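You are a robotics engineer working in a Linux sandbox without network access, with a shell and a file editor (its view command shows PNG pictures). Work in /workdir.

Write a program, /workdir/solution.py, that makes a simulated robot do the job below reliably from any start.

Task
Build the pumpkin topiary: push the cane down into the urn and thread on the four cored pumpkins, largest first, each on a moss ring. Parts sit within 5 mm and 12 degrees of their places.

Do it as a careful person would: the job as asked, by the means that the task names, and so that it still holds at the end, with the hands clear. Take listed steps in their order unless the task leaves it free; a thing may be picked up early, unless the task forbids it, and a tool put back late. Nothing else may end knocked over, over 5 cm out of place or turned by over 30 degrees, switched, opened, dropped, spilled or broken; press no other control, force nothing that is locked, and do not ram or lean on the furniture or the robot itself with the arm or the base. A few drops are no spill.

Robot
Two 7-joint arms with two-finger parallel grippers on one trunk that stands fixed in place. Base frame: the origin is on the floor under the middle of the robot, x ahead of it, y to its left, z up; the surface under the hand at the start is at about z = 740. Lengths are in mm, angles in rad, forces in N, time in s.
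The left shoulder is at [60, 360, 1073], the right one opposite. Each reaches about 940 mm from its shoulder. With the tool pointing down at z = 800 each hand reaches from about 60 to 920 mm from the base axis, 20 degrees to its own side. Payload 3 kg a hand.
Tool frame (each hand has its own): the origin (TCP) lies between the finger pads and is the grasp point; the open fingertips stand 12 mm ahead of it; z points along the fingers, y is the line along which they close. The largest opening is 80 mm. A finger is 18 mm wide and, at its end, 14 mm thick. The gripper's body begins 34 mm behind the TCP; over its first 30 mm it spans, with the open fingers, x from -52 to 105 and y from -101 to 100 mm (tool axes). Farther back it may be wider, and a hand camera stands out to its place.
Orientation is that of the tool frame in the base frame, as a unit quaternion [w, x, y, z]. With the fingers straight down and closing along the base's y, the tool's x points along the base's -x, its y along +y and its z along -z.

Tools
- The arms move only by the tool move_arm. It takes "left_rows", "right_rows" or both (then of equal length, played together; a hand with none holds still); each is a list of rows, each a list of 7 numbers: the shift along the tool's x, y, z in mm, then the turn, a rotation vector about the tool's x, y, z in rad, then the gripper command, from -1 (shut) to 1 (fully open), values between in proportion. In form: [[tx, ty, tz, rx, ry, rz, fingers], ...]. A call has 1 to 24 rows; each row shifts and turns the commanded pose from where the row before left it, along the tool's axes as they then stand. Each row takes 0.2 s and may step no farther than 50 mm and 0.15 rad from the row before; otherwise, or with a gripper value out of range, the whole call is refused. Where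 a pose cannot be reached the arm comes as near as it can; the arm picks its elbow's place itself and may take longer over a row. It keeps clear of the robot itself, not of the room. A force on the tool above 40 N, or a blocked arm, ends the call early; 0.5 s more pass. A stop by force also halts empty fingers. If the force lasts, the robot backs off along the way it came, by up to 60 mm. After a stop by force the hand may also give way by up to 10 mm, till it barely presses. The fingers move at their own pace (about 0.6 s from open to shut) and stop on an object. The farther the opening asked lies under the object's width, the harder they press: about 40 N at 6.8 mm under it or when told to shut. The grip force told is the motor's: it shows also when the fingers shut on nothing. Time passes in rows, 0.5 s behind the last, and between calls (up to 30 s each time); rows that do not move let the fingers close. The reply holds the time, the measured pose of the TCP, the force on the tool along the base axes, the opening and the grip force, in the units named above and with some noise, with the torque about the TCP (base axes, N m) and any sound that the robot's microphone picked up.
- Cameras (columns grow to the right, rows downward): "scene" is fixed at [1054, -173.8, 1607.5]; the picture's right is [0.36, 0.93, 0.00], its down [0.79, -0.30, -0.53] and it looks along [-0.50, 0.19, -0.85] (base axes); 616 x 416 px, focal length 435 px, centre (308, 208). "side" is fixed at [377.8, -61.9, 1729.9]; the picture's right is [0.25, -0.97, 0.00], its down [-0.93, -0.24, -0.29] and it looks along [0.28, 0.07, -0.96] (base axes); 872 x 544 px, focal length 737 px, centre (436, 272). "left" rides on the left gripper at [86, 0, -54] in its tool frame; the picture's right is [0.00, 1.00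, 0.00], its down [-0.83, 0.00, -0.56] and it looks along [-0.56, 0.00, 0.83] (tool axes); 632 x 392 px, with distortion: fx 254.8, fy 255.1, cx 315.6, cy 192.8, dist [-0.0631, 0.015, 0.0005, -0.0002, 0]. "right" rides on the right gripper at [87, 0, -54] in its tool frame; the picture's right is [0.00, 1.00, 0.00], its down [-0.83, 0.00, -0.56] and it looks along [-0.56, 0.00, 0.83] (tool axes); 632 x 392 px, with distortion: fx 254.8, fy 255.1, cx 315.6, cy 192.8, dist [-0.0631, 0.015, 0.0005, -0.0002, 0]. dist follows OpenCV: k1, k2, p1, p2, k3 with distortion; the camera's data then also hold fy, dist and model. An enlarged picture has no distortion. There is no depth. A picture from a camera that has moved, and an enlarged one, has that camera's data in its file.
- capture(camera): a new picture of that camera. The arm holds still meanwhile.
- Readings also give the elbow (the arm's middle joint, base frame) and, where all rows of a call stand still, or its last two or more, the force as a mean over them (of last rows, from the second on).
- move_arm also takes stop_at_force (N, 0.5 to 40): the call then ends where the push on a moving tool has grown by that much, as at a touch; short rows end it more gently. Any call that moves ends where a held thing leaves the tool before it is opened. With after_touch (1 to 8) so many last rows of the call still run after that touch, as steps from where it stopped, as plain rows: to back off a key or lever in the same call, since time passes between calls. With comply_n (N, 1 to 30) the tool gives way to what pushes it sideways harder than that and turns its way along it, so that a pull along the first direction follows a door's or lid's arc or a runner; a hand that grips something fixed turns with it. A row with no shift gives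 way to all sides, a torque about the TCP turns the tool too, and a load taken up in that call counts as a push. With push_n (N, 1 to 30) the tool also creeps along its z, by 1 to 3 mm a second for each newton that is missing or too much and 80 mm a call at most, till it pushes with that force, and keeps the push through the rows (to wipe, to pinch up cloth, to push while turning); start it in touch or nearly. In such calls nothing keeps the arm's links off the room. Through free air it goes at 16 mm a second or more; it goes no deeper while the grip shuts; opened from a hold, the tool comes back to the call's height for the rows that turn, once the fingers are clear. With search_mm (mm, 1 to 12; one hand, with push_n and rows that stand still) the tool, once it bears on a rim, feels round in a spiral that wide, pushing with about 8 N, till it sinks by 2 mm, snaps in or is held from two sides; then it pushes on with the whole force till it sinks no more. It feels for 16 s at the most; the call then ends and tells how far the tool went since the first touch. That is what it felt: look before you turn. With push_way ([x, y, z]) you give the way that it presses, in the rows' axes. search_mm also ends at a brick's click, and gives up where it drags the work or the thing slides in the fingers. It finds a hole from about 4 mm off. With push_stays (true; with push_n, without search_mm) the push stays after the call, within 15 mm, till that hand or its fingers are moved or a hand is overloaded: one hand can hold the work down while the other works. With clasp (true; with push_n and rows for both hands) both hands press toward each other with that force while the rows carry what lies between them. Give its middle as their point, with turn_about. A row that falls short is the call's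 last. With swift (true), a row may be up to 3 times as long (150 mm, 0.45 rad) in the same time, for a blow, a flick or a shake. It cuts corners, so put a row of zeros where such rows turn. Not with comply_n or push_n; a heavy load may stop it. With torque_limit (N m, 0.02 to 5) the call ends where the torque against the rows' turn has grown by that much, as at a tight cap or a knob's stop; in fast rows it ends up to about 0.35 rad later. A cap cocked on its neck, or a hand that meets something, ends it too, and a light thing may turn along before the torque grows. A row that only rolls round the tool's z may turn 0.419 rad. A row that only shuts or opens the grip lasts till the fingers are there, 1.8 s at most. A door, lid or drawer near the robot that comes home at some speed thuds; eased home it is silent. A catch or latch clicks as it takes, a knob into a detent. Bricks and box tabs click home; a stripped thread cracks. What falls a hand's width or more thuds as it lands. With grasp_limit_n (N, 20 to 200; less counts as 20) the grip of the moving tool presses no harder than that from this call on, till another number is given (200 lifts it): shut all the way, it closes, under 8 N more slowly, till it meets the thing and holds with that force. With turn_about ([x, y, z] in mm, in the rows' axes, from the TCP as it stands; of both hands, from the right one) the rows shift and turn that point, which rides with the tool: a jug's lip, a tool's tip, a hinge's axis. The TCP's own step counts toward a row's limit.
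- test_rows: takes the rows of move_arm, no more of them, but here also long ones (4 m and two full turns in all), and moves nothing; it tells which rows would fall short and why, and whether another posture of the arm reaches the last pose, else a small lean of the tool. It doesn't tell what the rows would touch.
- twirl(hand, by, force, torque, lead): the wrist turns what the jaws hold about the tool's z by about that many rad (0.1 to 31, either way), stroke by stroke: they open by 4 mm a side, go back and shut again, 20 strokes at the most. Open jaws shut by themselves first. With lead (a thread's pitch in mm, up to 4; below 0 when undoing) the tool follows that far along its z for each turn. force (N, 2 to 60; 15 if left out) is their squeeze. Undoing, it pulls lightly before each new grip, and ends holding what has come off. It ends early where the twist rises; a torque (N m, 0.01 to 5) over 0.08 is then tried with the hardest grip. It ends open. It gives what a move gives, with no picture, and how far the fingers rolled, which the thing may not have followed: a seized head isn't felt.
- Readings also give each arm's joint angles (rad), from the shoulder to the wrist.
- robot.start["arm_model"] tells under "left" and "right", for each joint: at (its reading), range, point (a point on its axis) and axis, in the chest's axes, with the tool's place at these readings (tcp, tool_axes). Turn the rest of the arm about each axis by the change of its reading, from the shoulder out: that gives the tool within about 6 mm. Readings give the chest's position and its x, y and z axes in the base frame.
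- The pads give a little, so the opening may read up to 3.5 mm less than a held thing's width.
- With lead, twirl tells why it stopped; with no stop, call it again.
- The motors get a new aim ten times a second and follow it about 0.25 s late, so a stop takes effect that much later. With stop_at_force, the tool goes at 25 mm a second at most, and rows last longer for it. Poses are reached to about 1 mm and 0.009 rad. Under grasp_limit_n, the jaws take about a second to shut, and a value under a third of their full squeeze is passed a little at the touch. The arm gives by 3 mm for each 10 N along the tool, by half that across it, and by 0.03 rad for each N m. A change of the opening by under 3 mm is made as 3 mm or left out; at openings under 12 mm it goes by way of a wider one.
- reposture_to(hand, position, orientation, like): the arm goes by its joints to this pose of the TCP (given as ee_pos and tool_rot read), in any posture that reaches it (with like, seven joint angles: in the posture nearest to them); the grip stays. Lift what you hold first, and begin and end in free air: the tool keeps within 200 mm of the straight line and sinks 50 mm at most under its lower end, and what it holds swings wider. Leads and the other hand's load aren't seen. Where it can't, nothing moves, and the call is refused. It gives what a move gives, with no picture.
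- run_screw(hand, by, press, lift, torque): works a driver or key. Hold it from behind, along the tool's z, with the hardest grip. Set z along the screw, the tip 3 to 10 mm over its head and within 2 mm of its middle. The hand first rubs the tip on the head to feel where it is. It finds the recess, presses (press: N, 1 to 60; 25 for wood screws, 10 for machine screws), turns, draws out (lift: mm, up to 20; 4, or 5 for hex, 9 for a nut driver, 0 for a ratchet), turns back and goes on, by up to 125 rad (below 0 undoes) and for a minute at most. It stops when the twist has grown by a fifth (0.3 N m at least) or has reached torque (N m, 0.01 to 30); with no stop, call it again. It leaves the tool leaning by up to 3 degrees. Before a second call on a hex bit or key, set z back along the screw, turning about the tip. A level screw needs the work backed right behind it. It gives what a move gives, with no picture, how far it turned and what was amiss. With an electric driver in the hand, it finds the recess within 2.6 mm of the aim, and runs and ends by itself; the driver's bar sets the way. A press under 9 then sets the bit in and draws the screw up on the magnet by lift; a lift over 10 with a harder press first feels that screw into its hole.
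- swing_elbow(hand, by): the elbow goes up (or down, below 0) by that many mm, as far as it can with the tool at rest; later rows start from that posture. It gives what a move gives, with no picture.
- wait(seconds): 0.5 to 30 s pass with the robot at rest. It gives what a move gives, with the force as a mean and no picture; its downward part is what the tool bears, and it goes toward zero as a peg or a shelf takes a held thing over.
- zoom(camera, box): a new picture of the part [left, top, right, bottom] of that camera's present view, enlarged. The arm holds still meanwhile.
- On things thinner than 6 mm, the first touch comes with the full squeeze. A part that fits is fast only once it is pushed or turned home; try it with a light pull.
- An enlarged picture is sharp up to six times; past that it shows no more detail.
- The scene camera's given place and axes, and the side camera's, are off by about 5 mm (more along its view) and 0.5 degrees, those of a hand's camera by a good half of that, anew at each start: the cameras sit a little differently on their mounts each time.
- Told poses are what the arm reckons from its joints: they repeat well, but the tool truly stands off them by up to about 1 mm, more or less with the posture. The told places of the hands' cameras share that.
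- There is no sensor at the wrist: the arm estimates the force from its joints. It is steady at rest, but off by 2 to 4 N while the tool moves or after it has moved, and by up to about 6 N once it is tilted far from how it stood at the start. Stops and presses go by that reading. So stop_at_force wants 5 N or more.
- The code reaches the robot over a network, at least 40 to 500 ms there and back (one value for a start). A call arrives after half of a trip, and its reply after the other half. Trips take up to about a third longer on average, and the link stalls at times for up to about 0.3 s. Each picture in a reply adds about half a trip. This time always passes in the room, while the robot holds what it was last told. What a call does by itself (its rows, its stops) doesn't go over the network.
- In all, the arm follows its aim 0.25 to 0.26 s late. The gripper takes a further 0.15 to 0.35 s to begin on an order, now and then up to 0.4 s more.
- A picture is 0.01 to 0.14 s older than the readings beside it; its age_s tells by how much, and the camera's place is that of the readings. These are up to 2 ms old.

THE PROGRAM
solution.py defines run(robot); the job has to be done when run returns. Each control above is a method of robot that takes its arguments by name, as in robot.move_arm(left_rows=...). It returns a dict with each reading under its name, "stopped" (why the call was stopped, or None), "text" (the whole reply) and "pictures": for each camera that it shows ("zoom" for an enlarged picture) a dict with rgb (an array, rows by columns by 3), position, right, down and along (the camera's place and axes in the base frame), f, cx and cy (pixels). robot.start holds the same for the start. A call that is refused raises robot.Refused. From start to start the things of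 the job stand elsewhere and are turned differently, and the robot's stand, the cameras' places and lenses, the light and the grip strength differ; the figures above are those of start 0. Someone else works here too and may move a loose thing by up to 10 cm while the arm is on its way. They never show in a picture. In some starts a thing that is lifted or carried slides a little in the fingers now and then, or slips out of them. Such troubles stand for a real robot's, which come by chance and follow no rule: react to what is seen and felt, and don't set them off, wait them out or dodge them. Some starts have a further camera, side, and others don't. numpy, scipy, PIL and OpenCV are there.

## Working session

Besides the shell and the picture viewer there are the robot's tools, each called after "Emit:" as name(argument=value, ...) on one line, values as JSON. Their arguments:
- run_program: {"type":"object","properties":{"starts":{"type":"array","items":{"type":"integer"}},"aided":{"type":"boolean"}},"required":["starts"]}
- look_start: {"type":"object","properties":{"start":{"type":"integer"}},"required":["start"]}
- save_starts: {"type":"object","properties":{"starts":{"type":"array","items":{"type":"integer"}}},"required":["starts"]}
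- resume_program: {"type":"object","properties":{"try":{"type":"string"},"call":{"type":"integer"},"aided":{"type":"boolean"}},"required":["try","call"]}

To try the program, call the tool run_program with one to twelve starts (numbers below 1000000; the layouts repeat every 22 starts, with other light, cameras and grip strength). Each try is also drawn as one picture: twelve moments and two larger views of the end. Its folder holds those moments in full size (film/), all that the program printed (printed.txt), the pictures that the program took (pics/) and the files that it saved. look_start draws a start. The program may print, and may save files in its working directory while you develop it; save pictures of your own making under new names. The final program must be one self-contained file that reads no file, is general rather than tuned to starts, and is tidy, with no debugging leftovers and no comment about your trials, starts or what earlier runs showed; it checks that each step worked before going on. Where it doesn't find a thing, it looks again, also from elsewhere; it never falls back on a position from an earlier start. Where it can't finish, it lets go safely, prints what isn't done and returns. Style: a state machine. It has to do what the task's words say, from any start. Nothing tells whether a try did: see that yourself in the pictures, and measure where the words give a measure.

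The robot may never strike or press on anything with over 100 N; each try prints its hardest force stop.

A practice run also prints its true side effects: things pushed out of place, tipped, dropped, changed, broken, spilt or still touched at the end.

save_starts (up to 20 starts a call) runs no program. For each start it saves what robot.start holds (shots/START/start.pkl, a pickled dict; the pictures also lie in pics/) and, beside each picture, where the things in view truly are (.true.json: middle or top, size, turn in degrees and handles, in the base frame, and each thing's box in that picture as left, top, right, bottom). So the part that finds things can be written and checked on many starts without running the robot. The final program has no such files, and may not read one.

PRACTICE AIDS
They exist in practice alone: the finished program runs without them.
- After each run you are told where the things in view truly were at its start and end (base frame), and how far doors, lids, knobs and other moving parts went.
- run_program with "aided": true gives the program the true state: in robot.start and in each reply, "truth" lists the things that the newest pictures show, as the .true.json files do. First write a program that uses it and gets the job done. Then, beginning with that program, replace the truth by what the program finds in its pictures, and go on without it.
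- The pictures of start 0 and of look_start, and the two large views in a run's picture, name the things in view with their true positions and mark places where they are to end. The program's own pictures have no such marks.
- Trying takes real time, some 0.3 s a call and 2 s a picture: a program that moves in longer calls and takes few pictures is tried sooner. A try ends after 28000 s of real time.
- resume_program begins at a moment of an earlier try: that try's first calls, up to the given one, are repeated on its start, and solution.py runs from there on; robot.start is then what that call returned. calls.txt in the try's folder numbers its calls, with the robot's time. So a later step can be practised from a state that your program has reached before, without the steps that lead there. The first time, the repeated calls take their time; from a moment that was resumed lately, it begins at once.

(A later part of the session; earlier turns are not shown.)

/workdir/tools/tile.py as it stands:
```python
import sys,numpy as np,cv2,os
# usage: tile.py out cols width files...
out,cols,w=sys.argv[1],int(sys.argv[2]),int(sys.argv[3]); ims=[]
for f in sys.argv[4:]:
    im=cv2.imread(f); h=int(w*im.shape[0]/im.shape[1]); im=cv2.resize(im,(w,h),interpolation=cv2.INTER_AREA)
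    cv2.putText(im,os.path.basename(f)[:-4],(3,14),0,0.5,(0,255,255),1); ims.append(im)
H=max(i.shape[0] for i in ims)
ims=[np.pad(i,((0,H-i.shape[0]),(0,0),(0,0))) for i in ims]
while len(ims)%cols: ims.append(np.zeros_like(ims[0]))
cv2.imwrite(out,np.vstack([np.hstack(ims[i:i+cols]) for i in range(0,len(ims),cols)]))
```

View /tmp/t1.png

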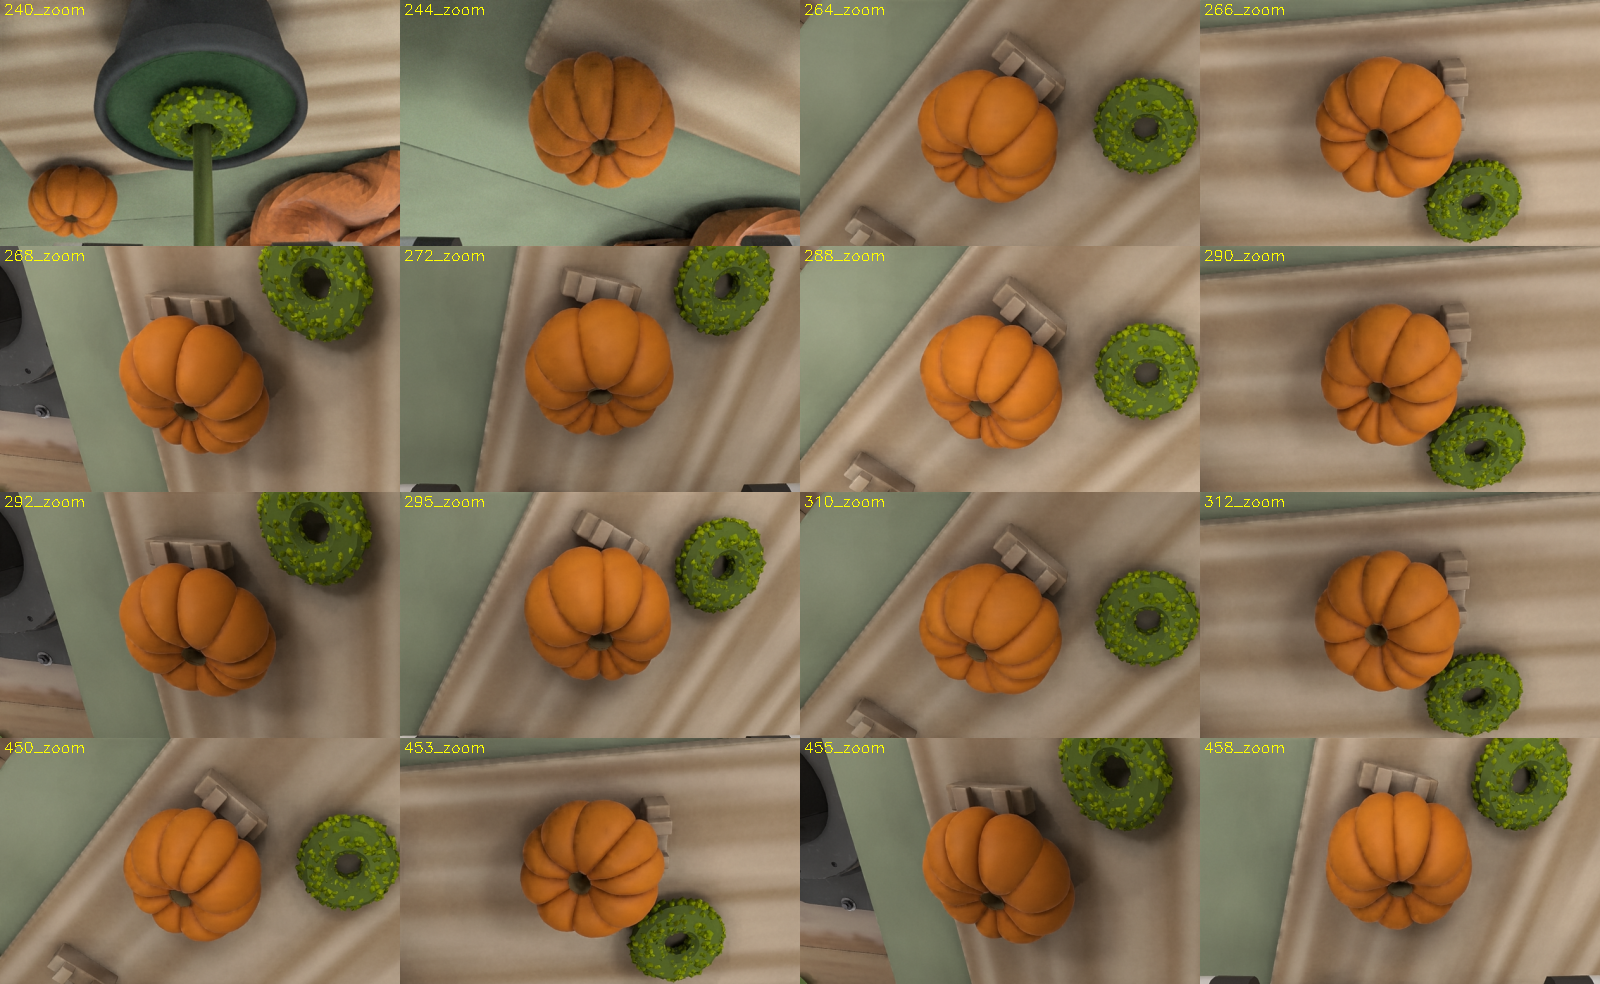

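```bash
cd /workdir && ls src; wc -l src/*; grep -n "class Planner" solution.py; sed -n '/^class Scene/,/^class Crew/p' solution.py
```

```text
a_geom.py
b_vision.py
c_parts.py
d_survey.py
e_cane.py
f_arm.py
g_plan.py
h_look.py
i_job.py
   158 src/a_geom.py
    85 src/b_vision.py
   251 src/c_parts.py
   139 src/d_survey.py
   103 src/e_cane.py
   343 src/f_arm.py
   418 src/g_plan.py
   169 src/h_look.py
   512 src/i_job.py
  2178 total
1185:class Planner:
class Scene:
    """What is known of the things on the table, and the room they take."""

    def __init__(self):
        self.grid = table_grid(BOARD_Z, 2.0)
        self.ground = np.full(self.grid.shape, URN_RIM_Z + 20)
        self.mapped = False       # ground holds the heights seen, not just a safe ceiling
        self.board = None
        self.hole = None          # the middle of the urn's hole
        self.lying = None         # the cane's ends while it lies loose
        self.standing = False     # the cane stands in the urn
        self.tip = None           # where its tip was then last seen
        self.stacked = 0          # how many parts are on the cane
        self.parts = []           # the loose parts
        self.berth = 12.0         # the room to leave round the cane and the stack

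    def set_ground(self, heights):
        """Takes these heights beside the board, and adds the board with the cane's two rests."""
        ahead, left = np.moveaxis(self.board.local(self.grid.points), -1, 0)
        self.ground = np.where(self.board.inset(self.grid.points) > -4, BOARD_Z, heights)
        self.ground[(np.abs(ahead - REST_AHEAD) < 23) & (np.abs(np.abs(left) - REST_LEFT) < 12)] = REST_Z + 2
        self.mapped = True

    def seat(self, index):
        """This part of the stack, at its place."""
        return Part(STACK[index], at_height(self.hole, SEAT_Z[index]), UP)

    def out_from_urn(self, balls):
        """The level shift that brings these balls out from under the urn's rim."""
        ways = (balls[:, :3] - self.hole) * [1, 1, 0]
        depths = (URN_RADIUS + 3 + balls[:, 3] - np.linalg.norm(ways, axis=1)) * (balls[:, 2] < FOAM_Z)
        return max(depths.max(), 0.0) * unit(ways[depths.argmax()])

    def posts(self, skip=()):
        """The things as upright cylinders [x, y, radius, top, room to leave round it]."""
        posts = [[*part.centre[:2], part.kind.radius + 1, part.top, 2] for part in self.parts if part not in skip]
        if self.hole is not None:
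            posts.append([*self.hole[:2], URN_RADIUS, URN_RIM_Z, 3])
        if self.lying is not None and 'cane' not in skip:
            posts += [[x, y, 8, z + CANE_RADIUS, 2] for x, y, z in np.linspace(*self.lying, 16)]
        if self.standing and 'stack' not in skip:
            posts.append([*self.hole[:2], 2 * CANE_RADIUS, CANE_TOP_Z, self.berth])
            posts += [[*self.hole[:2], part.kind.radius, part.top, self.berth]
                      for part in map(self.seat, range(min(self.stacked + 1, len(STACK))))]
        return np.array(posts).reshape(-1, 5)

    def room(self, balls, skip=()):
        """The room to spare round these balls; below zero they come too near something."""
        centres, radii = balls[:, :3], balls[:, 3]
        room = (centres[:, 2] - radii - self.grid.read(self.ground, centres, 0)).min() - 1.5
        posts = self.posts(skip)
        if len(posts):
            aside = spatial.distance.cdist(centres[:, :2], posts[:, :2]) - posts[:, 2]
            above = centres[:, 2:] - posts[:, 3]
            gap = np.hypot(np.maximum(aside, 0), np.maximum(above, 0)) + np.minimum(np.maximum(aside, above), 0)
            room = min(room, (gap - radii[:, None] - posts[:, 4]).min())
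        if self.board is not None:
            left = centres[:, 1] - self.board.centre[1]
            bench = np.hypot(np.maximum(BENCH_LEFT - left, 0), np.maximum(self.board.centre[0] - 40 - centres[:, 0], 0))
            room = min(room, (left - WALL_LEFT - radii).min(), (bench - radii).min())
        return room


@dataclass
class Grasp:
    arm: Arm
    pose: Pose
    opening: float
    load: Load

    @property
    def approach(self):
        return self.pose.back(70)

    @property
    def width(self):
        return 2 * (CANE_RADIUS if self.load.kind is None else self.load.kind.radius)


@dataclass
class Drag:
    """The shut fingertips hook a part at this pose and draw it along by shift."""
    arm: Arm
    pose: Pose
    shift: np.ndarray

    @property
    def approach(self):
        return self.pose.moved(self.shift + 50 * UP)


class Planner:
    """Finds reachable poses and paths that keep the arms clear of the things and of each other."""

    def __init__(self, scene, arms):
        self.scene, self.arms = scene, arms
        self.dead_ends = []  # poses that did not work out; plans avoid their like
        self.reserved = []   # places near which nothing should be set down

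    def supposing(self, **changes):
        """A planner for the scene with these changes."""
        planner = copy.copy(self)
        planner.scene = copy.copy(self.scene)
        vars(planner.scene).update(changes)
        return planner

    def other(self, arm):
        return self.arms[1 - self.arms.index(arm)]

    def nearest_first(self, point):
        return sorted(self.arms, key=lambda arm: norm(point - arm.kinematics.shoulder))

    def room(self, arm, poses, balls, skip=(), slack=0.0):
        """The least room to spare at these poses; far below zero if one is out of reach."""
        if any(pose.resembles(tried) for pose in poses for tried in self.dead_ends):
            return -np.inf
        room = np.inf
        for pose in poses:
            room = min(room, self.scene.room(placed(pose, balls), skip))
            if room < 0:
                return room
        for pose in poses:
            q = arm.kinematics.posture(pose, slack)
            if q is None:
                return -np.inf
            room = min(room, self.scene.room(arm.kinematics.link_balls(q), skip))
        return room

    def in_sight(self, arm, pose, target, skip=()):
        """Whether no thing, finger or other arm hides the target from this arm's camera with the tool at this pose."""
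        line = np.c_[target + np.linspace(0.15, 0.9, 16)[:, None] * (pose.at(CAMERA_AT) - target), np.full(16, 8.0)]
        hiding = np.vstack([self.other(arm).body(), placed(pose, finger_balls(arm.width))])
        return self.scene.room(line, skip) > 0 and gap(line, hiding) > 0

    def arm_room(self, arm):
        """A function that gives the room round this arm at a pose and joint angles, with the other arm where it is."""
        balls, obstacle = arm.balls(), self.other(arm).body()

        def room(pose, q):
            body = np.vstack([placed(pose, balls), arm.kinematics.link_balls(q)])
            return min(self.scene.room(body), gap(body, obstacle) - 15)
        return room

    def can_reposture(self, arm, joints, goal):
        room = self.arm_room(arm)
        return all(room(arm.kinematics.forward(q)[0], q) > 25 for q in np.linspace(joints, goal, 6))

    def route(self, arm, goal, margin=12.0):
        """Poses that take the arm to the goal, over whatever is in the way; or None."""
        return self.leg(arm, arm.pose, arm.joints, goal, margin)[0]

    def way_out(self, arm, goal):
        """A route to a free pose from which, in its natural posture, the arm can get to the goal; or None."""
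        vias = [Pose(np.array([x, y * arm.outward, 1100.0]), pointing(yaw))
                for x, y, yaw in itertools.product((640, 560, 480), (100, 220, 0), (0, 70, -70))]
        for via in [arm.pose.moved(50 * UP), arm.pose.back(80), *vias]:
            path, q = self.leg(arm, arm.pose, arm.joints, via)
            natural = arm.kinematics.posture(via)
            if path and self.can_reposture(arm, q, natural) and self.leg(arm, via, natural, goal)[0]:
                return path
        return None

    def leg(self, arm, start, joints, goal, margin=4.0):
        """The poses of a direct or raised way from start to goal and the joint angles at its end; or two Nones."""
        kinematics, last = arm.kinematics, arm.kinematics.posture(goal)
        if last is None:
            return None, None
        room = self.arm_room(arm)
        ends = [(start, room(start, joints)), (goal, room(goal, last))]

        def raised(pose, z):
            inward = -level(arm.bearing(pose.p))
            options = (Pose(at_height(pose.p, z) + inward * pull, pose.R) for pull in range(0, 161, 20))
            return pose if z <= pose.p[2] else next((p for p in options if kinematics.posture(p) is not None), pose)

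        def trace(path):
            q = joints
            for pose in path:
                q = kinematics.inverse(pose, q)
                wanted = min([margin] + [spare - 1 + 0.15 * norm(pose.p - end.p) for end, spare in ends])
                if not kinematics.allowed(q, 0.07) or room(pose, q) < wanted:
                    return None
            return q

        step = 30.0 if arm.load else 40.0
        for z in (0, 900, 980, 1060, 1130) if ends[1][1] >= 0 else ():
            a, b = raised(start, z), raised(goal, z)
            count = int(max(norm(b.p - a.p) / step, np.abs(last - joints).max() / 0.11)) + 1
            across = [Pose(a.p + (b.p - a.p) * t, kinematics.forward(joints + (last - joints) * t)[0].R)
                      for t in np.arange(1, count) / count] + [b]
            up = [] if a is start else start.towards(a, step) + [a]
            down = [] if b is goal else [b] + b.towards(goal, step)
            q = trace(up + across + down)
            if q is not None:
                return up + across + down, q
        return None, None

    def lifting(self, arm, approach):
        """Poses that lift what the arm has just gripped, and keep it over the board.

        From the board's edge it is first brought inward, low; elsewhere it goes the way the hand came, or straight up.
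        """
        start, board, room = arm.pose, self.scene.board, self.arm_room(arm)
        aside = self.scene.out_from_urn(placed(start, arm.load.balls()))
        freed = [start.moved(10 * UP + aside / 2), start.moved(20 * UP + aside)]
        inner = board.place(*np.clip(board.local(start.p), 60 - BOARD_HALF, BOARD_HALF - 60))
        inward = at_height(inner - start.p, 0)
        for rise, turn, share in itertools.product((28, 50), (0, 30, -30), (1.0, 0.7)) if norm(inward) > 30 else ():
            edge = start.moved(rise * UP + aside)
            inside = edge.moved(share * about(2, turn) @ inward)
            path = [edge, *edge.towards(inside, 25.0), inside.moved((70 - rise) * UP)]
            if all(q is not None and room(pose, q) > 2 for pose, q in zip(path, map(arm.kinematics.posture, path))):
                return freed + path
        lifted = max(approach.moved(10 * UP), start.moved(70 * UP), key=lambda pose: min(board.inset(pose.p), 20))
        return freed + [lifted.moved(aside)]

    def best(self, options, enough=6):
        """Of (cost, maker) pairs, what the cheapest maker gives; less room counts as cost.

        A maker gives (room, thing). Only the cheapest few that have room are compared.
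        """
        found = []
        for cost, make in sorted(options, key=lambda option: option[0]):
            room, thing = make()
            if room >= 0:
                found.append((cost + max(0.0, 6 - room) / 4, thing))
                if len(found) == enough:
                    break
        return min(found, key=lambda pair: pair[0])[1] if found else None

    def fit_grasp(self, arm, R, point, width, axis, kind, skip):
        """The room beside the fingers in the deepest grasp with orientation R at this point, and that grasp."""
        low_edge = np.clip(-2 * R[2, 0], -1, 1)
        for margin in (10.0, 7.0, 5.0, 4.0, 2.4)[2 * (kind is RING):]:
            held = np.array([low_edge * max(0.0, 9 - margin), 0.0, 12 - margin])
            pose = Pose.bringing(held, point, R)
            for spread in (16, 9):
                balls = hand_balls(min(width + spread, FULL_OPENING))
                room = self.room(arm, [pose, pose.back(25), pose.back(70)], balls, skip)
                if room >= 0:
                    spare = min(self.scene.room(placed(pose.moved(6 * UP), balls), skip), spread / 2, 2 * margin - 4)
                    return max(spare, 0), Grasp(arm, pose, width + spread, Load(kind, held, axis @ R))
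                if room == -np.inf:
                    return room, None
        return room, None

    def part_grasp(self, part, holds, skip=()):
        """The best grasp of a ring or pumpkin in one of these ways.

        A way is (arm, the end it comes from, lean, the turn from the arm's bearing that suits best, cost).
        """
        options, kind = [], part.kind
        for arm, end, lean, wanted, cost in holds:
            for turn in arm.outward * np.arange(-195, 165, 15):
                R = tilting(end) @ pointing(arm.bearing(part.centre) + turn, lean)
                slant = angle_between(R[:, 2], -UP)
                stretch = norm(part.centre - 207 * R[:, 2] - arm.kinematics.shoulder)
                if slant < 52:
                    make = functools.partial(
                        self.fit_grasp, arm, R, part.centre, 2 * kind.radius, part.axis, kind, [part, *skip])
                    options.append((cost + abs(turn - wanted) / 150 + slant / 40 + max(stretch, 600) / 200, make))
        return self.best(options)

    def moving_grasp(self, part, skip=()):
        """A grasp for carrying the part to another place; from its bottom, one that lets it be handed over."""
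        slight, steep = (0, 12, -15, 24, -30, 33, -38, 39), (-45, 48, 54, -57, 64, -72, 76, -87)
        ways = [(part.axis, lean, 0) for lean in slight + steep if part.axis[2] > -0.7]
        ways += [(-part.axis, lean, 1) for lean in slight if part.axis[2] < 0.1]
        holds = [(arm, end, lean, 0, cost + abs(lean) / 30) for arm in self.arms for end, lean, cost in ways]
        return self.part_grasp(part, holds, skip)

    def threading_grasp(self, part, skip=()):
        """A grasp from which the part can be threaded."""
        load = Load(part.kind, np.array([0.0, 0.0, -15.0]), pointing(0, THREADING_LEAN)[2])  # leaves reach to spare
        holds = [(arm, part.axis, THREADING_LEAN, turn, 0) for arm in self.arms for turn in self.threading(arm, load)]
        return self.part_grasp(part, holds, skip)

    def dragging(self, part, skip=()):
        """The roomiest way to drag a part out from behind the urn, or in from afar; or None."""
        scene, close, skip = self.scene, self.supposing(berth=3.0), [part, *skip]
        kind, balls, found = part.kind, hand_balls(0), []
        corners, balls = np.array(list(itertools.product((-9, 9), (-14, 14), [12.0]))), balls[balls[:, 2] < 0]
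        turns = [pointing(yaw, lean) @ about(0, roll) for yaw in range(0, 360, 15)
                 for lean in (-48, -38, -28, -15, 0, 15, 28, 38) for roll in (-39, -32, -24, -12, 0, 12, 24, 32, 39)]
        shorts = (0,) if kind is RING else (0, 13)  # a ring is hooked in its bore, a pumpkin behind or on its top
        for short, arm, aside in itertools.product(shorts, self.nearest_first(part.centre), (90, 125, 160, 60)):
            way = level(aside * arm.outward)
            track = part.centre + np.array([[30.0], [55.0], [80.0]]) * way
            posts = scene.posts(skip)
            if (scene.board.inset(track[-1]) < min(10, scene.board.inset(part.centre) - 5)
                    or (spatial.distance.cdist(track[:, :2], posts[:, :2]) - posts[:, 2]).min() < kind.radius):
                continue
            hook = at_height(part.centre, part.top - 6) + way * (short - 0.55 * kind.radius * (kind is not RING))
            for R in turns:
                drag = Drag(arm, Pose.bringing(corners[(corners @ R[2]).argmin()], hook, R), 75 * way)
                poses = [drag.pose, drag.pose.moved(25 * UP), drag.pose.moved(drag.shift)]
                room = close.room(arm, poses, balls, skip, Kinematics.STRETCH)
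                if room >= 0 and self.room(arm, [drag.approach], balls) >= 0:
                    found.append((min(room, 12) - short, drag))
            if any(worth > 5 - short for worth, _ in found):
                break
        return max(found, key=lambda pair: pair[0])[1] if found else None

    def threading(self, arm, load):
        """The turns from its bearing with which this arm can thread the load, at most one to either side."""
        top = at_height(self.scene.hole, CANE_TOP_Z)
        lowest = max(SEAT_Z[min(self.scene.stacked, len(STACK) - 1)], CANE_TOP_Z - load.headroom())

        def works(turn):
            R = load.upright(arm.bearing(top) + turn)
            poses = [Pose.bringing(load.centre, at_height(top, z), R) for z in (lowest, CANE_TOP_Z + 60)]
            return self.room(arm, poses + [Pose.bringing(TIP_VIEW, top, R)], hand_balls(FULL_OPENING), ['stack']) > 0

        sides = (filter(works, arm.outward * np.array(turns)) for turns in THREADING_TURNS)
        return [turn for side in sides for turn in itertools.islice(side, 1)]

    def free_spots(self, kind, near):
        """Spots on the board for a part's middle, those that are free, near and easy to reach first."""
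        scene, posts = self.scene, self.scene.posts()
        shoulder = self.nearest_first(scene.hole)[0].kinematics.shoulder
        spots = []
        for ahead in range(-95, 96, 19):
            for left in range(-210, 211, 21):
                spot = scene.board.place(ahead, left) + kind.half * UP
                free = min((np.linalg.norm(posts[:, :2] - spot[:2], axis=1) - posts[:, 2]).min(),
                           np.hypot(ahead - REST_AHEAD, abs(left) - REST_LEFT) - 20) - kind.radius
                cost = (norm(spot - near) / 300 + max(0, 35 - free) / 12 + max(0, 60 - scene.board.inset(spot)) / 30
                        + sum(max(0, 135 - norm((spot - place)[:2])) / 20 for place in [scene.hole, *self.reserved])
                        + max(0, norm((spot - shoulder)[:2]) - 720) / 25)
                if free > 10:
                    spots.append((cost, spot))
        return [spot for _, spot in sorted(spots, key=lambda pair: pair[0])]

    def setting_down(self, arm, load, near):
        """The pose that sets the load down at a free spot, if possible one from which it can be threaded."""
        load = load.turned_over() if load.inverted else load
        balls, found = hand_balls(2 * load.kind.radius + 14), []
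        for tilt in (0, 12, 24, 36, 48):
            lean = load.lean - np.sign(load.lean) * tilt
            lift = load.kind.extent(np.cos(np.radians(tilt))) - load.kind.half
            for spot in self.free_spots(load.kind, near)[:60]:
                poses = (Pose.bringing(load.centre, spot + lift * UP, pointing(arm.bearing(spot) + turn, lean))
                         for turn in (0, 45, -45, 90, -90, 135, -135, 180))
                pose = next((p for p in poses if self.room(arm, [p.moved(2 * UP), p.moved(60 * UP)], balls) >= 0), None)
                if pose is not None:
                    found.append(pose)
                    if self.threading_grasp(Part(load.kind, spot, UP, True)):
                        return pose
                    if len(found) == 20:
                        break
            if found:
                return found[0]
        return None

    def handing_over(self, giver):
        """A pose in which the giver offers its upside-down load, and the other hand's grasp of it.

        The place is as low and as far inside the board as may be, so that a fall there does little harm.
        """
        taker, load = self.other(giver), giver.load
        opening, held = min(2 * load.kind.radius + 24, FULL_OPENING), np.array([0.0, 0.0, 2.0])
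        hand, rolls = hand_balls(opening), (45, -45, 0, 90, -90)
        places = itertools.product((0, -30, -60, -90, -130), range(-180, 181, 45), (125, 160, 200, 250, 330))
        places = sorted(places, key=lambda place: place[2] / min(170 + place[0], 330 - abs(place[1])))
        for (ahead, left, height), turn, roll, cross in itertools.product(places, (0, 25, -25), rolls, (90, -90)):
            point = self.scene.board.place(ahead, left) + height * UP
            facing = pointing(90 * giver.outward + turn, -90) @ about(2, roll)
            offer = Pose.bringing(load.centre, point, facing @ about(1, -load.turned_over().lean))
            take = Pose.bringing(held, point, facing @ about(0, 180) @ about(2, cross))
            if (all(self.room(arm, [pose, pose.back(70)], hand) > 10 for arm, pose in ((giver, offer), (taker, take)))
                    and gap(placed(offer, hand_balls(giver.width)), placed(take, hand)) > 3):
                return offer, Grasp(taker, take, opening, Load(load.kind, held, -UP))
        return None

    def cane_grasp(self, ends, skip=()):
        """The best grasp of the lying cane, at or above its middle, by an arm that can insert it."""
        options = []
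        for rank, arm in enumerate(self.nearest_first(self.scene.hole)):
            for top in (unit(ends[1] - ends[0]), unit(ends[0] - ends[1])):
                for roll, shift in itertools.product((0, 12, -12, 22, -22, 32, -32), (18, 0, 36, 54, 72, 90)):
                    down = rotation(top * np.radians(roll)) @ unit(top[2] * top - UP)

                    def make(arm=arm, top=top, shift=shift, R=np.c_[top, np.cross(down, top), down]):
                        point = ends.mean(0) + shift * top
                        room, grasp = self.fit_grasp(arm, R, point, 2 * CANE_RADIUS, top, None, ['cane', *skip])
                        if grasp is None:
                            return room, None
                        grasp.load.centre[0] -= shift
                        return room if self.inserting(arm, grasp.load) is not None else -np.inf, grasp
                    options.append((2 * rank + abs(roll) / 25 + abs(shift - 18) / 30, make))
        return self.best(options)

    def inserting(self, arm, load):
        """The heading with which this arm can hold the cane upright over the urn and in it, or None."""
        for inward in (70, 55, 85, 40, 100):
            yaw = 180 - arm.outward * inward
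            poses = [Pose.bringing(load.foot, at_height(self.scene.hole, z), load.upright(yaw))
                     for z in (CANE_TOP_Z - CANE_LENGTH, URN_RIM_Z + 30)]
            if self.room(arm, poses + [poses[0].back(60)], hand_balls(40), ['cane', 'stack']) > 0:
                return yaw
        return None

    def in_the_way(self):
        """A part that must be turned over, or moved away from the urn, before the cane stands; or None."""
        for part in self.scene.parts:
            turn = max(index for index, kind in enumerate(STACK) if kind is part.kind)
            later = self.supposing(lying=None, standing=True, stacked=turn)
            if (part.axis[2] < 0 or not later.moving_grasp(part)) and self.moving_grasp(part):
                return part
        return None


# ---------------------------------------------------------------------------------------------
# Going and looking
# ---------------------------------------------------------------------------------------------

# Places for a camera: (heading from the arm's bearing, elevation, distance, yaw of the hand, its lean).
MOUNT_VIEWS = ((0, 52, 330, 0, 0), (0, 52, 330, 40, 0), (35, 50, 300, 25, 0), (50, 56, 190, 0, 0),
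               (0, 65, 190, 0, 20), (0, 42, 200, 0, -15), (-50, 56, 190, 0, 0), (-35, 50, 300, -25, 0),
               (0, 52, 330, -40, 0), (0, 35, 300, 0, -20), (0, 35, 230, 0, 20), (0, 35, 420, 0, 5))
PART_VIEWS = tuple((way, elevation, distance, turn - way / 2, lean)
                   for elevation, turn, lean in ((62, 0, 0), (76, 0, 15), (84, 180, -40), (50, 0, 0), (36, 0, 15))
                   for way in (-42, 42, 0, -80, 80, -120, 120) for distance in (270, 340, 420))
CANE_VIEWS = tuple((0, elevation, distance, 0, lean)
                   for elevation, lean in ((52, 0), (88, -15), (40, 10), (75, 0), (105, -35))
                   for distance in (290, 370))
SIDE_VIEWS = tuple((way, elevation, distance, 0, 50 - elevation) for elevation in (35, 48)
                   for way in (-35, 40, -50, 55, -20, 25, -65, 70, -5, 10, -95, 95) for distance in (260, 340))


class Crew:
```

```bash
cd /workdir && sed -n '/^class Job/,/def locate_urn/p' solution.py; grep -n "def ready" -B22 -A8 solution.py; cat tools/sub.py; cat tools/build.py
```

```text
class Job:
    """The state machine. Each state is a method that does one step, checks it and returns the next state.

    survey -> take_stock -> choose, which starts one of these and is returned to after each:
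        examine
        plan_move -> approach_part -> pick -> (turn_over ->) set_down
        plan_move -> drag
        plan_cane -> approach_cane -> pick -> aim_cane -> insert_cane -> press_cane -> check_cane -> advance
        approach_part -> pick -> aim_part -> thread -> check_stack -> advance
    and at last inspect -> finish. A cane that stands too high leads to retake_cane, a leaning topiary to
    straighten, and a step that fails to recover; after too many failures comes give_up.
    """

    MOST_TROUBLES, MOST_STEPS = 10, 150  # in a row, with nothing added to the topiary in between
    OVERLOOKS = ((590, 140, 1080, 0), (660, 30, 1100, -25), (600, 290, 1060, 20), (700, 200, 1120, -60))
    VEERS = (0, 14, -14, 28, -28)

    def __init__(self, robot):
        readings = dict(robot.start)
        self.failures = (Trouble, robot.Refused, ValueError, cv2.error)
        self.arms = [Arm(robot, side, readings) for side in ('left', 'right')]
        self.scene = Scene()
        self.planner = Planner(self.scene, self.arms)
        self.crew = Crew(self.planner)
        self.troubles = 0
        self.steps = 0
        self.searches = 0
        self.part = None       # the part at hand; None for the cane
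        self.grasp = None      # how it is taken
        self.purpose = None    # the state that follows once it is lifted
        self.unchecked = None  # the state that has yet to check what was last brought to the urn

    def run(self):
        state = self.survey
        while state is not None:
            self.steps += 1
            if self.steps > self.MOST_STEPS:
                state = self.give_up
            try:
                state = state()
            except self.failures as trouble:
                print(f'{state.__name__}: {trouble}')
                state = self.retry(self.recover)

    def advance(self):
        """Starts afresh after something was added to the topiary."""
        self.troubles, self.steps, self.unchecked, self.crew.veer = 0, 0, None, 0
        self.planner.dead_ends.clear()
        self.planner.reserved.clear()
        return self.choose

    def retry(self, state):
        self.troubles += 1
        self.crew.veer = self.VEERS[self.troubles // 2 % len(self.VEERS)]
        return state if self.troubles <= self.MOST_TROUBLES else self.give_up

    # Finding things

    def overlook(self, arm):
        """Takes the arm above its half of the board, to another place at each search."""
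        x, aside, z, turn = self.OVERLOOKS[self.searches % len(self.OVERLOOKS)]
        middle = 50.0 if self.scene.board is None else self.scene.board.centre[1]
        self.crew.make_way(arm)
        for y in np.linspace(middle + aside * arm.outward, 300 * arm.outward, 5):
            path = self.planner.route(arm, Pose(np.array([x, y, z], float), pointing(turn * arm.outward)))
            if path:
                return self.crew.travel(arm, path)
        self.searches += 1
        raise Trouble(f'the {arm.side} arm cannot get above the board')

    def survey(self):
        """Finds the board and the urn, and calibrates both hand cameras on the urn's hole."""
        views = []
        for arm in self.arms:
            self.overlook(arm)
            views.append(arm.picture())
        self.searches += 1
        board = find_board(views)
        if board is None:
            raise Trouble('the board is not in sight')
        self.scene.board = board
        for guess in find_urns(views, board)[:3]:
            near, far = self.planner.nearest_first(guess)
            first = self.crew.calibrate(near, guess)
            second = None if first is None else self.crew.calibrate(far, first, known=first)
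            if second is not None:
                self.scene.hole, self.searches = at_height((first + second) / 2, HOLE_Z), 0
                return self.take_stock
        raise Trouble("the urn's hole is not in sight")

    def take_stock(self):
        """Looks over the table for the urn, the parts, the cane and what else stands about."""
        scene, wide, near, rims = self.scene, [], [], []
        for arm in self.arms:
            self.overlook(arm)
            arm.fingers(FULL_OPENING)
            wide.append(arm.picture())
            corners = np.array([[0.05, 0.0], [0.45, 0.0], [0.05, 0.3], [0.45, 0.3]])
            near += [arm.zoom(corner * wide[-1].size, (corner + 0.5) * wide[-1].size) for corner in corners]
            rims.append(find_rim(arm.close_up(scene.hole, 65), scene.hole, 4))
        self.searches += 1
        first = not scene.mapped
        if first:
            scene.board = find_board(wide) or scene.board
        sighted = find_parts(near, scene.board)
        for part in scene.parts:
            again = [new for new in sighted
                     if new.kind.colour == part.kind.colour and norm(new.centre - part.centre) < 14]
            part.measured &= bool(again)
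            sighted = [new for new in sighted if new not in again]
        scene.parts += sighted
        if first:
            scene.set_ground(cloth_heights(wide, scene.board, scene.parts, scene.grid))
        if not scene.standing:
            scene.lying = find_lying_cane(wide, scene.board)
        if all(rim is None for rim in rims):
            self.locate_urn(find_urns(wide, scene.board)[:3])
        return self.choose

    def locate_urn(self, guesses):
373-    inside = cv2.erode(inside, disc(1.5 / grid.step)) > 0
374-    seen = view.sees(grid.point(line), 3)
375-    if ((edge[path] > 0.3) & seen).mean() < least or body[inside].mean() < (0.04 if white else 0.6):
376-        return None
377-
378-    farthest = (line @ ways[::3].T).argmax(0)
379-    ways, touching = ways[::3][seen[farthest]], grid.point(line[farthest[seen[farthest]]])
380-    normals = unit(np.cross(ways[:, ::-1] * [-1, 1] @ grid.axes, touching - view.position))
381-    normals *= np.sign((normals * (ways @ grid.axes)).sum(1))[:, None]
382-    marks = () if colour == 'green' else find_marks(grid, (bright, redness, yellowness), inside, white)
383-    return Outline(view, grid.point(middle), normals, *marks)
384-
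385-
386-@dataclass(eq=False)
387-class Part:
388-    kind: Kind
389-    centre: np.ndarray
390-    axis: np.ndarray         # from its bottom to its top
391-    flat: bool = False       # it lies level on the board or on the table
392-    measured: bool = True    # its pose comes from close-ups, not only from a wide picture
393-
394-    @property
395:    def ready(self):
396-        return self.flat and self.axis[2] > 0
397-
398-    @property
399-    def top(self):
400-        return self.centre[2] + self.kind.extent(self.axis[2]) + (10 if self.kind is STEMMED else 2)
401-
402-
403-def shape_misses(outlines, kind, centre, axis):
import os; os.chdir('/workdir')
def sub(path, old, new, count=1):
    s=open(path).read()
    assert s.count(old)>=1, (path, old)
    open(path,'w').write(s.replace(old,new,count))
def add(path, text):
    s=open(path).read().rstrip('\n')+'\n'
    open(path,'w').write(s+text)
"""build.py [extra files]: src/* (+ extra dev files) -> solution.py"""
import glob,sys
text=''.join(open(f).read().rstrip('\n')+'\n\n\n' for f in sorted(glob.glob('/workdir/src/[a-z]_*.py'))+sys.argv[1:])
open('/workdir/solution.py','w').write(text.rstrip('\n')+'\n')
```

```bash
cd /workdir; cat tools/sim.py; cat tools/simall.sh; cat tools/simsum.py; cat tools/lib.py; nproc
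```

```text
"""Offline kinematic run of the whole Job with truth in place of vision.  sim.py [-v] layout[:seed] ..."""
import sys; ARGS=sys.argv[1:]; sys.argv=sys.argv[:1]
_n=__name__; __name__='sim'
exec(open('/workdir/tools/plantest.py').read())
import io,collections
VERBOSE='-v' in ARGS
W=None
class World:
    Refused=type('Refused',(Exception,),{})
    def __init__(s,layout,seed):
        s.rng=np.random.default_rng(seed*100+layout); s.S,_,arms=setup(layout); s.start=dict(arms[0].robot.start); s.rd=dict(s.start)
        s.K={a.side:a.kinematics for a in arms}; s.held={}; s.cane=s.S.lying.copy(); s.standing=False; s.stack=[]; s.parts=s.S.parts
        s.pslip=0.12*(seed%3==1); s.pmove=0.1*(seed%3==2); s.t=0; s.calls=0; s.pics=0; s.notes=[]; s.job=None; s.slid=False; s.carried=[]
        s.pose={h:Arm(s,h,s.rd).pose for h in s.K}; s.q={h:np.array(s.rd[h+'_joint angles']) for h in s.K}; s.w={h:80. for h in s.K}
    def reply(s,stopped=None):
        s.calls+=1; r=dict(stopped=stopped,text='',time_s=s.t)
        for h in s.K:
            x=Rotation.from_matrix(s.pose[h].R).as_quat(); r.update({h+'_ee_pos':list(s.pose[h].p),h+'_tool_rot':[x[3],*x[:3]],h+'_joint angles':list(s.q[h]),h+'_grip_width':s.w[h]})
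        return r
    def carry(s):
        for h,(o,a,b) in s.held.items():
            if o=='cane': s.cane=s.pose[h].at(a)
            else: o.centre,o.axis=s.pose[h].at(a),s.pose[h].R@b; s.carried.append((s.state,o.centre[2]-BOARD_Z,s.S.board.inset(o.centre)))
    def scatter(s,o,reach):
        B=s.S.board
        for k in range(999):
            if o=='cane':
                c=at_height(s.cane.mean(0),0)+np.r_[s.rng.uniform(-1,1,2)*(reach+k/5),BOARD_Z+4]; d=level(s.rng.uniform(0,360))*111.5; pts=np.linspace(c-d,c+d,12); r=6
            else:
                c=at_height(o.centre,0)+np.r_[s.rng.uniform(-1,1,2)*(reach+k/5),0]; pts=c[None]; r=o.kind.radius
            others=[(p.centre,p.kind.radius) for p in s.parts if p is not o]+[(s.S.hole,48)]+[(B.place(REST_AHEAD,y),17) for y in(-62,62)]+([] if s.standing or o=='cane' else [(p,5) for p in np.linspace(*s.cane,12)])
            if B.inset(pts).min()>5 and all(np.linalg.norm((pts-p)[:,:2],axis=1).min()>r+q+2 for p,q in others): break
        if o=='cane': s.cane=np.array([c-d,c+d])
        else: o.centre,o.flat=at_height(c,BOARD_Z+o.kind.half),True; o.axis=UP*(np.sign(o.axis[2]) if reach>60 or o.kind in(RING,STEMMED) else s.rng.choice([1,1,-1]))
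    def move_arm(s,left_rows=None,right_rows=None,stop_at_force=None):
        h='left' if left_rows else 'right'; K=s.K[h]; cmd=s.pose[h]; rows=left_rows or right_rows; s.t+=.8
        drop=s.rng.integers(len(rows)) if h in s.held and len(rows)>8 and not stop_at_force and s.pose[h].p[2]<1000 and s.rng.random()<s.pslip and norm((s.pose[h].p-s.S.hole)[:2])>60 else -1
        for i,row in enumerate(rows):
            assert norm(row[:3])<=50 and norm(row[3:6])<=.15,row
            s.t+=max(.2,norm(row[:3])/25) if stop_at_force else .2
            cmd=Pose(cmd.at(row[:3]),cmd.R@rotation(row[3:6])); q=K.inverse(cmd,s.q[h])
            if q is None or (q<K.low-K.SPARE-[0,0,0,.25,0,0,0]).any() or (q>K.high+K.SPARE).any():
                s.notes.append(f'SHORT {s.state} {h} {None if q is None else q.round(2)}'); continue
            s.q[h],s.pose[h]=q,cmd; s.carry()
            if i==drop:
                o=s.held.pop(h)[0]; s.scatter(o,40); s.w[h]=0; s.notes.append('slip'); return s.reply('the held thing left the tool')
        want=(rows[-1][6]+1)*40; P=s.pose[h]
        if h in s.held and want>s.w[h]:
            o=s.held.pop(h)[0]
            if any(x[0] is o for x in s.held.values()): pass
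            elif o=='cane': s.standing=norm((s.cane.mean(0)-s.S.hole)[:2])<5
            elif s.standing and norm((o.centre-s.S.hole)[:2])<5:
                s.parts.remove(o); o.centre=at_height(s.S.hole,SEAT_Z[len(s.stack)]); s.stack.append(o); assert o.axis[2]>.9
            else: o.centre,o.axis,o.flat=at_height(o.centre,BOARD_Z+o.kind.half),UP*(1 if o.kind is RING else np.sign(o.axis[2])),True
        if h not in s.held:
            s.w[h]=want
            if want==0:
                o=next((p for p in s.parts if norm(p.centre-P.p)<15),None); d=unit(s.cane[1]-s.cane[0])
                if o: s.held[h]=(o,P.local(o.centre),o.axis@P.R); s.w[h]=2*o.kind.radius-1
                elif norm(np.cross(P.p-s.cane[0],d))<12: s.held[h]=('cane',P.local(s.cane),None); s.w[h]=6.7
        if s.state in('approach_part','approach_cane') and s.rng.random()<s.pmove/2:
            o=next((p for p in s.parts if s.job.part and norm(p.centre-s.job.part.centre)<9),'cane' if s.state=='approach_cane' else None)
            if o: s.scatter(o,70); s.notes.append('moved')
        return s.reply()
    def reposture_to(s,hand,position,orientation,like): s.q[hand]=np.array(like); s.t+=1; return s.reply()
    def pic(s,camera):
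        P=s.pose[camera]; r,d,a=(P.R@CAMERA_AXES).T; s.pics+=1; s.t+=.3
        return dict(s.start['pictures'][camera],position=P.at(CAMERA_AT),right=r,down=d,along=a)
    def capture(s,camera): return dict(pictures={camera:s.pic(camera)})
    def zoom(s,camera,box): return dict(pictures=dict(zoom=s.pic(camera)))
def find_board(v): return W.S.board
def find_urns(v,b): return [W.S.hole+[3,2,1.5]]
def find_hole(v,g): return W.S.hole.copy()
def find_rim(v,g,r): return at_height(W.S.hole,URN_RIM_Z)
def fit_mount(s,known=None): W.notes.append(f'cal{len(s)}'); return np.zeros(6),W.S.hole,0
def cloth_heights(*a): return W.S.ground.copy()
def find_parts(v,b): return [Part(p.kind,p.centre+[2,2,0],UP,measured=False) for p in W.parts if any(x.sees(p.centre,20) for x in v)]
def find_lying_cane(v,b): return W.cane+[2,0,-3]
def trace_outline(v,g,colour,least=.8):
    p=next((p for p in W.parts if p.kind.colour==colour and norm(p.centre-g)<25),None)
    return p and types.SimpleNamespace(p=p,hole=1 if abs(unit(v.position-p.centre)@p.axis)>.55 else None,stem=None)
def fit_part(o,c,b):
    p=o[0].p; W.notes+=[f'weak{len(o)}']*(not p.flat and (len(o)<3 or not any(x.hole for x in o) and c!='green'))
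    return Part(p.kind,p.centre+np.r_[W.rng.normal(0,.6,2),0 if p.flat else W.rng.normal(0,.7)],p.axis if p.flat else unit(p.axis+W.rng.normal(0,.03,3)),p.flat)
def spot_part(v,part,reach): return next((p.centre for p in W.parts+W.stack if p.kind is part.kind and norm(p.centre-part.centre)<reach),None)
def groove_pattern(*a): return 1
def confirm_part(v,p): return spot_part(v,p,4)
def pattern_shift(a,b): return 0.
def same_pattern(a,b): return True
def find_tip(v,g): return at_height(W.S.hole,CANE_TOP_Z) if W.standing else None
def trace_cane(v,a,b,slack):
    e=W.cane if (W.cane[1]-W.cane[0])@(b-a)>0 else W.cane[::-1]; d=unit(e[1]-e[0])
    if max(norm(np.cross(p-e[0],d)) for p in(a,b))>slack+6: return None
    return np.array([at_height(W.S.hole,807),at_height(W.S.hole,990.5)]) if W.standing else e
def _wrap(name):
    f=getattr(Job,name)
    @functools.wraps(f)
    def g(self):
        W.state=name; W.states[name]+=1; t=W.t
        try: return f(self)
        finally:
            W.times[name]+=W.t-t
            if VERBOSE: sys.stderr.write(f'{W.t:.0f} {name} {self.part and (self.part.kind.name,self.part.centre)}\n')
    setattr(Job,name,g)
import inspect as _i
for _k,_f in list(vars(Job).items()):
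    if callable(_f) and _k not in('run','__init__','approach','grip') and len(_i.signature(_f).parameters)==1: _wrap(_k)
_drag=Job.drag
def _dr(self):
    c=self.part.centre.copy(); sh=self.grasp.shift; r=_drag(self); o=min(W.parts,key=lambda p:norm(p.centre-c)); o.centre=at_height(o.centre+.7*sh,BOARD_Z+o.kind.half); o.flat=True; o.axis=UP*np.sign(o.axis[2]); W.notes.append('drag'); return r
_dr.__name__='drag'; Job.drag=_dr
_det=Planner.way_out
def _d(self,arm,goal): r=_det(self,arm,goal); W.notes.append(f'detour:{W.state}:{r is not None}'); return r
Planner.way_out=_d
if hasattr(Planner,'lifting'):
  _lift=Planner.lifting
  def _l(self,arm,ap):
    r=_lift(self,arm,ap); B=self.scene.board; i0,i1=B.inset(arm.pose.p),B.inset(r[-1].p)
    if i0<45: W.notes.append(f"L{(arm.load.kind.name[:2] if arm.load.kind else 'ca')}{i0:.0f}>{i1:.0f}{'' if len(r)>3 else '!'}")
    return r
  Planner.lifting=_l
def simulate(layout,seed):
    global W
    W=World(layout,seed); W.states=collections.Counter(); W.times=collections.Counter(); W.job=Job(W); out=io.StringIO(); t0=time.process_time()
    with contextlib.redirect_stdout(out): W.job.run()
    ok=[p.kind for p in W.stack]==list(STACK); lines=collections.Counter(out.getvalue().split('\n')[:-2])
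    print(f'{layout}:{seed}','ok' if ok else 'FAIL',f't={W.t:.0f} calls={W.calls} pics={W.pics} cpu={time.process_time()-t0:.0f} moves={W.states["set_down"]} rows={sum(c[0]!="thread" for c in W.carried)} high={sum(c[0]!="thread" and c[1]>190 for c in W.carried)} out={sum(c[1]>110 and c[2]<0 for c in W.carried)} risk={sum(np.exp(-max(c[2]+15,0)/(.2*c[1]+5)) for c in W.carried if c[0]!="thread" and c[1]>45):.1f}',
          ' '.join(f'{k}x{v}' if v>1 else k for k,v in collections.Counter(W.notes).items())[:300],{k:v for k,v in lines.items() if 'lost what' not in k and 'no longer' not in k} or '',flush=True)
if _n=='__main__':
    for a in ARGS:
        if a!='-v': simulate(*map(int,(a+':0').split(':')[:2]))
#!/bin/bash
# simall.sh seed...  : all layouts offline on two processes
export OMP_NUM_THREADS=1 OPENBLAS_NUM_THREADS=1
a=""; b=""
for s in "$@"; do for l in 0 2 4 6 8 10 12 14 16 18 20; do a="$a $l:$s"; b="$b $((l+1)):$s"; done; done
python3 /workdir/tools/sim.py $a > /tmp/sim1.txt 2>&1 & python3 /workdir/tools/sim.py $b > /tmp/sim2.txt 2>&1; wait
cat /tmp/sim1.txt /tmp/sim2.txt
import re,sys,collections
for f in sys.argv[1:]:
    s=open(f).read(); print(f,'ok',s.count(' ok '),'FAIL',s.count('FAIL'),{k:round(sum(map(float,re.findall(k+r'=([\d.]+)',s)))) for k in('t','calls','moves','rows','high','out','risk')},'detours',s.count('detour'),'short',s.count('SHORT'),'troubles',s.count('{'))
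import glob,sys,pickle
sys.path.insert(0,'/workdir/tools')
for _f in sorted(glob.glob('/workdir/src/[a-z]_*.py')): exec(compile(open(_f).read(),_f,'exec'))
from data import runs,sheet
def recs(pattern):
    for f in sorted(glob.glob(f'/workdir/runs/{pattern}/rec.pkl')):
        d=pickle.load(open(f,'rb'))
        for r in d['rec']:
            r['run']=f.split('/')[-2]; yield r
def view_of(r):
    pic=dict(r['pic']); pic['rgb']=cv2.imdecode(np.frombuffer(pic['rgb'],np.uint8),1); return View(pic,r['mount'])
def shown(v,c,half,step,gain=1.0):
    g=Grid.facing(v,c,half,step); im=np.clip(v.sample(g.points)*gain,0,255).astype(np.uint8)*v.sees(g.points)[...,None]
    return g,np.ascontiguousarray(im.astype(np.uint8))
def mark(g,v,im,p,col=(255,0,0),r=3):
    n=unit(g.centre-v.position)
    for q in np.reshape(p,(-1,3)):
        q=v.position+(q-v.position)*((g.centre-v.position)@n)/((q-v.position)@n); i=g.index(q); cv2.circle(im,(int(round(i[1])),int(round(i[0]))),r,col,1)
def label(im,t): cv2.putText(im,t,(3,12),0,.4,(255,255,0),1)
KINDS={k.name:k for k in STACK}
2
```

Emit:
save_starts(starts=[3008,3010])

```text
shots/3008: start.pkl, pics/000_scene.true.json, pics/000_right.true.json, pics/000_left.true.json, pics/000_side.true.json
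shots/3010: start.pkl, pics/000_scene.true.json, pics/000_right.true.json, pics/000_left.true.json, pics/000_side.true.json
```

```bash
cd /workdir && P=runs/034_start3008/pics; python3 tools/tile.py /tmp/t2.png 4 400 $P/648_zoom.png $P/660_left.png $P/697_zoom.png $P/704_zoom.png $P/720_zoom.png $P/726_zoom.png $P/777_zoom.png $P/811_zoom.png $P/845_zoom.png $P/860_zoom.png $P/908_zoom.png $P/956_zoom.png $P/1001_zoom.png $P/1006_zoom.png $P/1044_zoom.png $P/1049_zoom.png; for d in runs/03[0234]_* runs/029_*; do echo -n "$(basename $d):$(wc -l < $d/calls.txt) "; done
```

```text
030_start1012:524 030_start1013:419 030_start1014:499 030_start1015:503 030_start1016:414 030_start1017:797 030_start1018:466 030_start1019:447 030_start1020:434 030_start1021:428 030_start1030:732 030_start1032:531 032_start2002:859 032_start2003:492 032_start2004:437 032_start2005:497 032_start2006:570 032_start2007:496 032_start2008:508 032_start2009:634 032_start2010:528 032_start2011:496 032_start2020:489 032_start2042:669 033_start2012:428 033_start2013:412 033_start2014:463 033_start2015:448 033_start2016:481 033_start2017:552 033_start2018:394 033_start2019:374 033_start2021:463 033_start2022:519 033_start2023:404 033_start2027:411 034_start3000:460 034_start3001:479 034_start3002:446 034_start3003:419 034_start3004:393 034_start3005:456 034_start3006:459 034_start3007:419 034_start3008:1110 034_start3009:426 034_start3010:563 034_start3011:425 029_start1000:536 029_start1001:670 029_start1002:422 029_start1003:433 029_start1004:397 029_start1005:398 029_start1006:420 029_start1007:374 029_start1008:477 029_start1009:446 029_start1010:605 029_start1011:422 
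```

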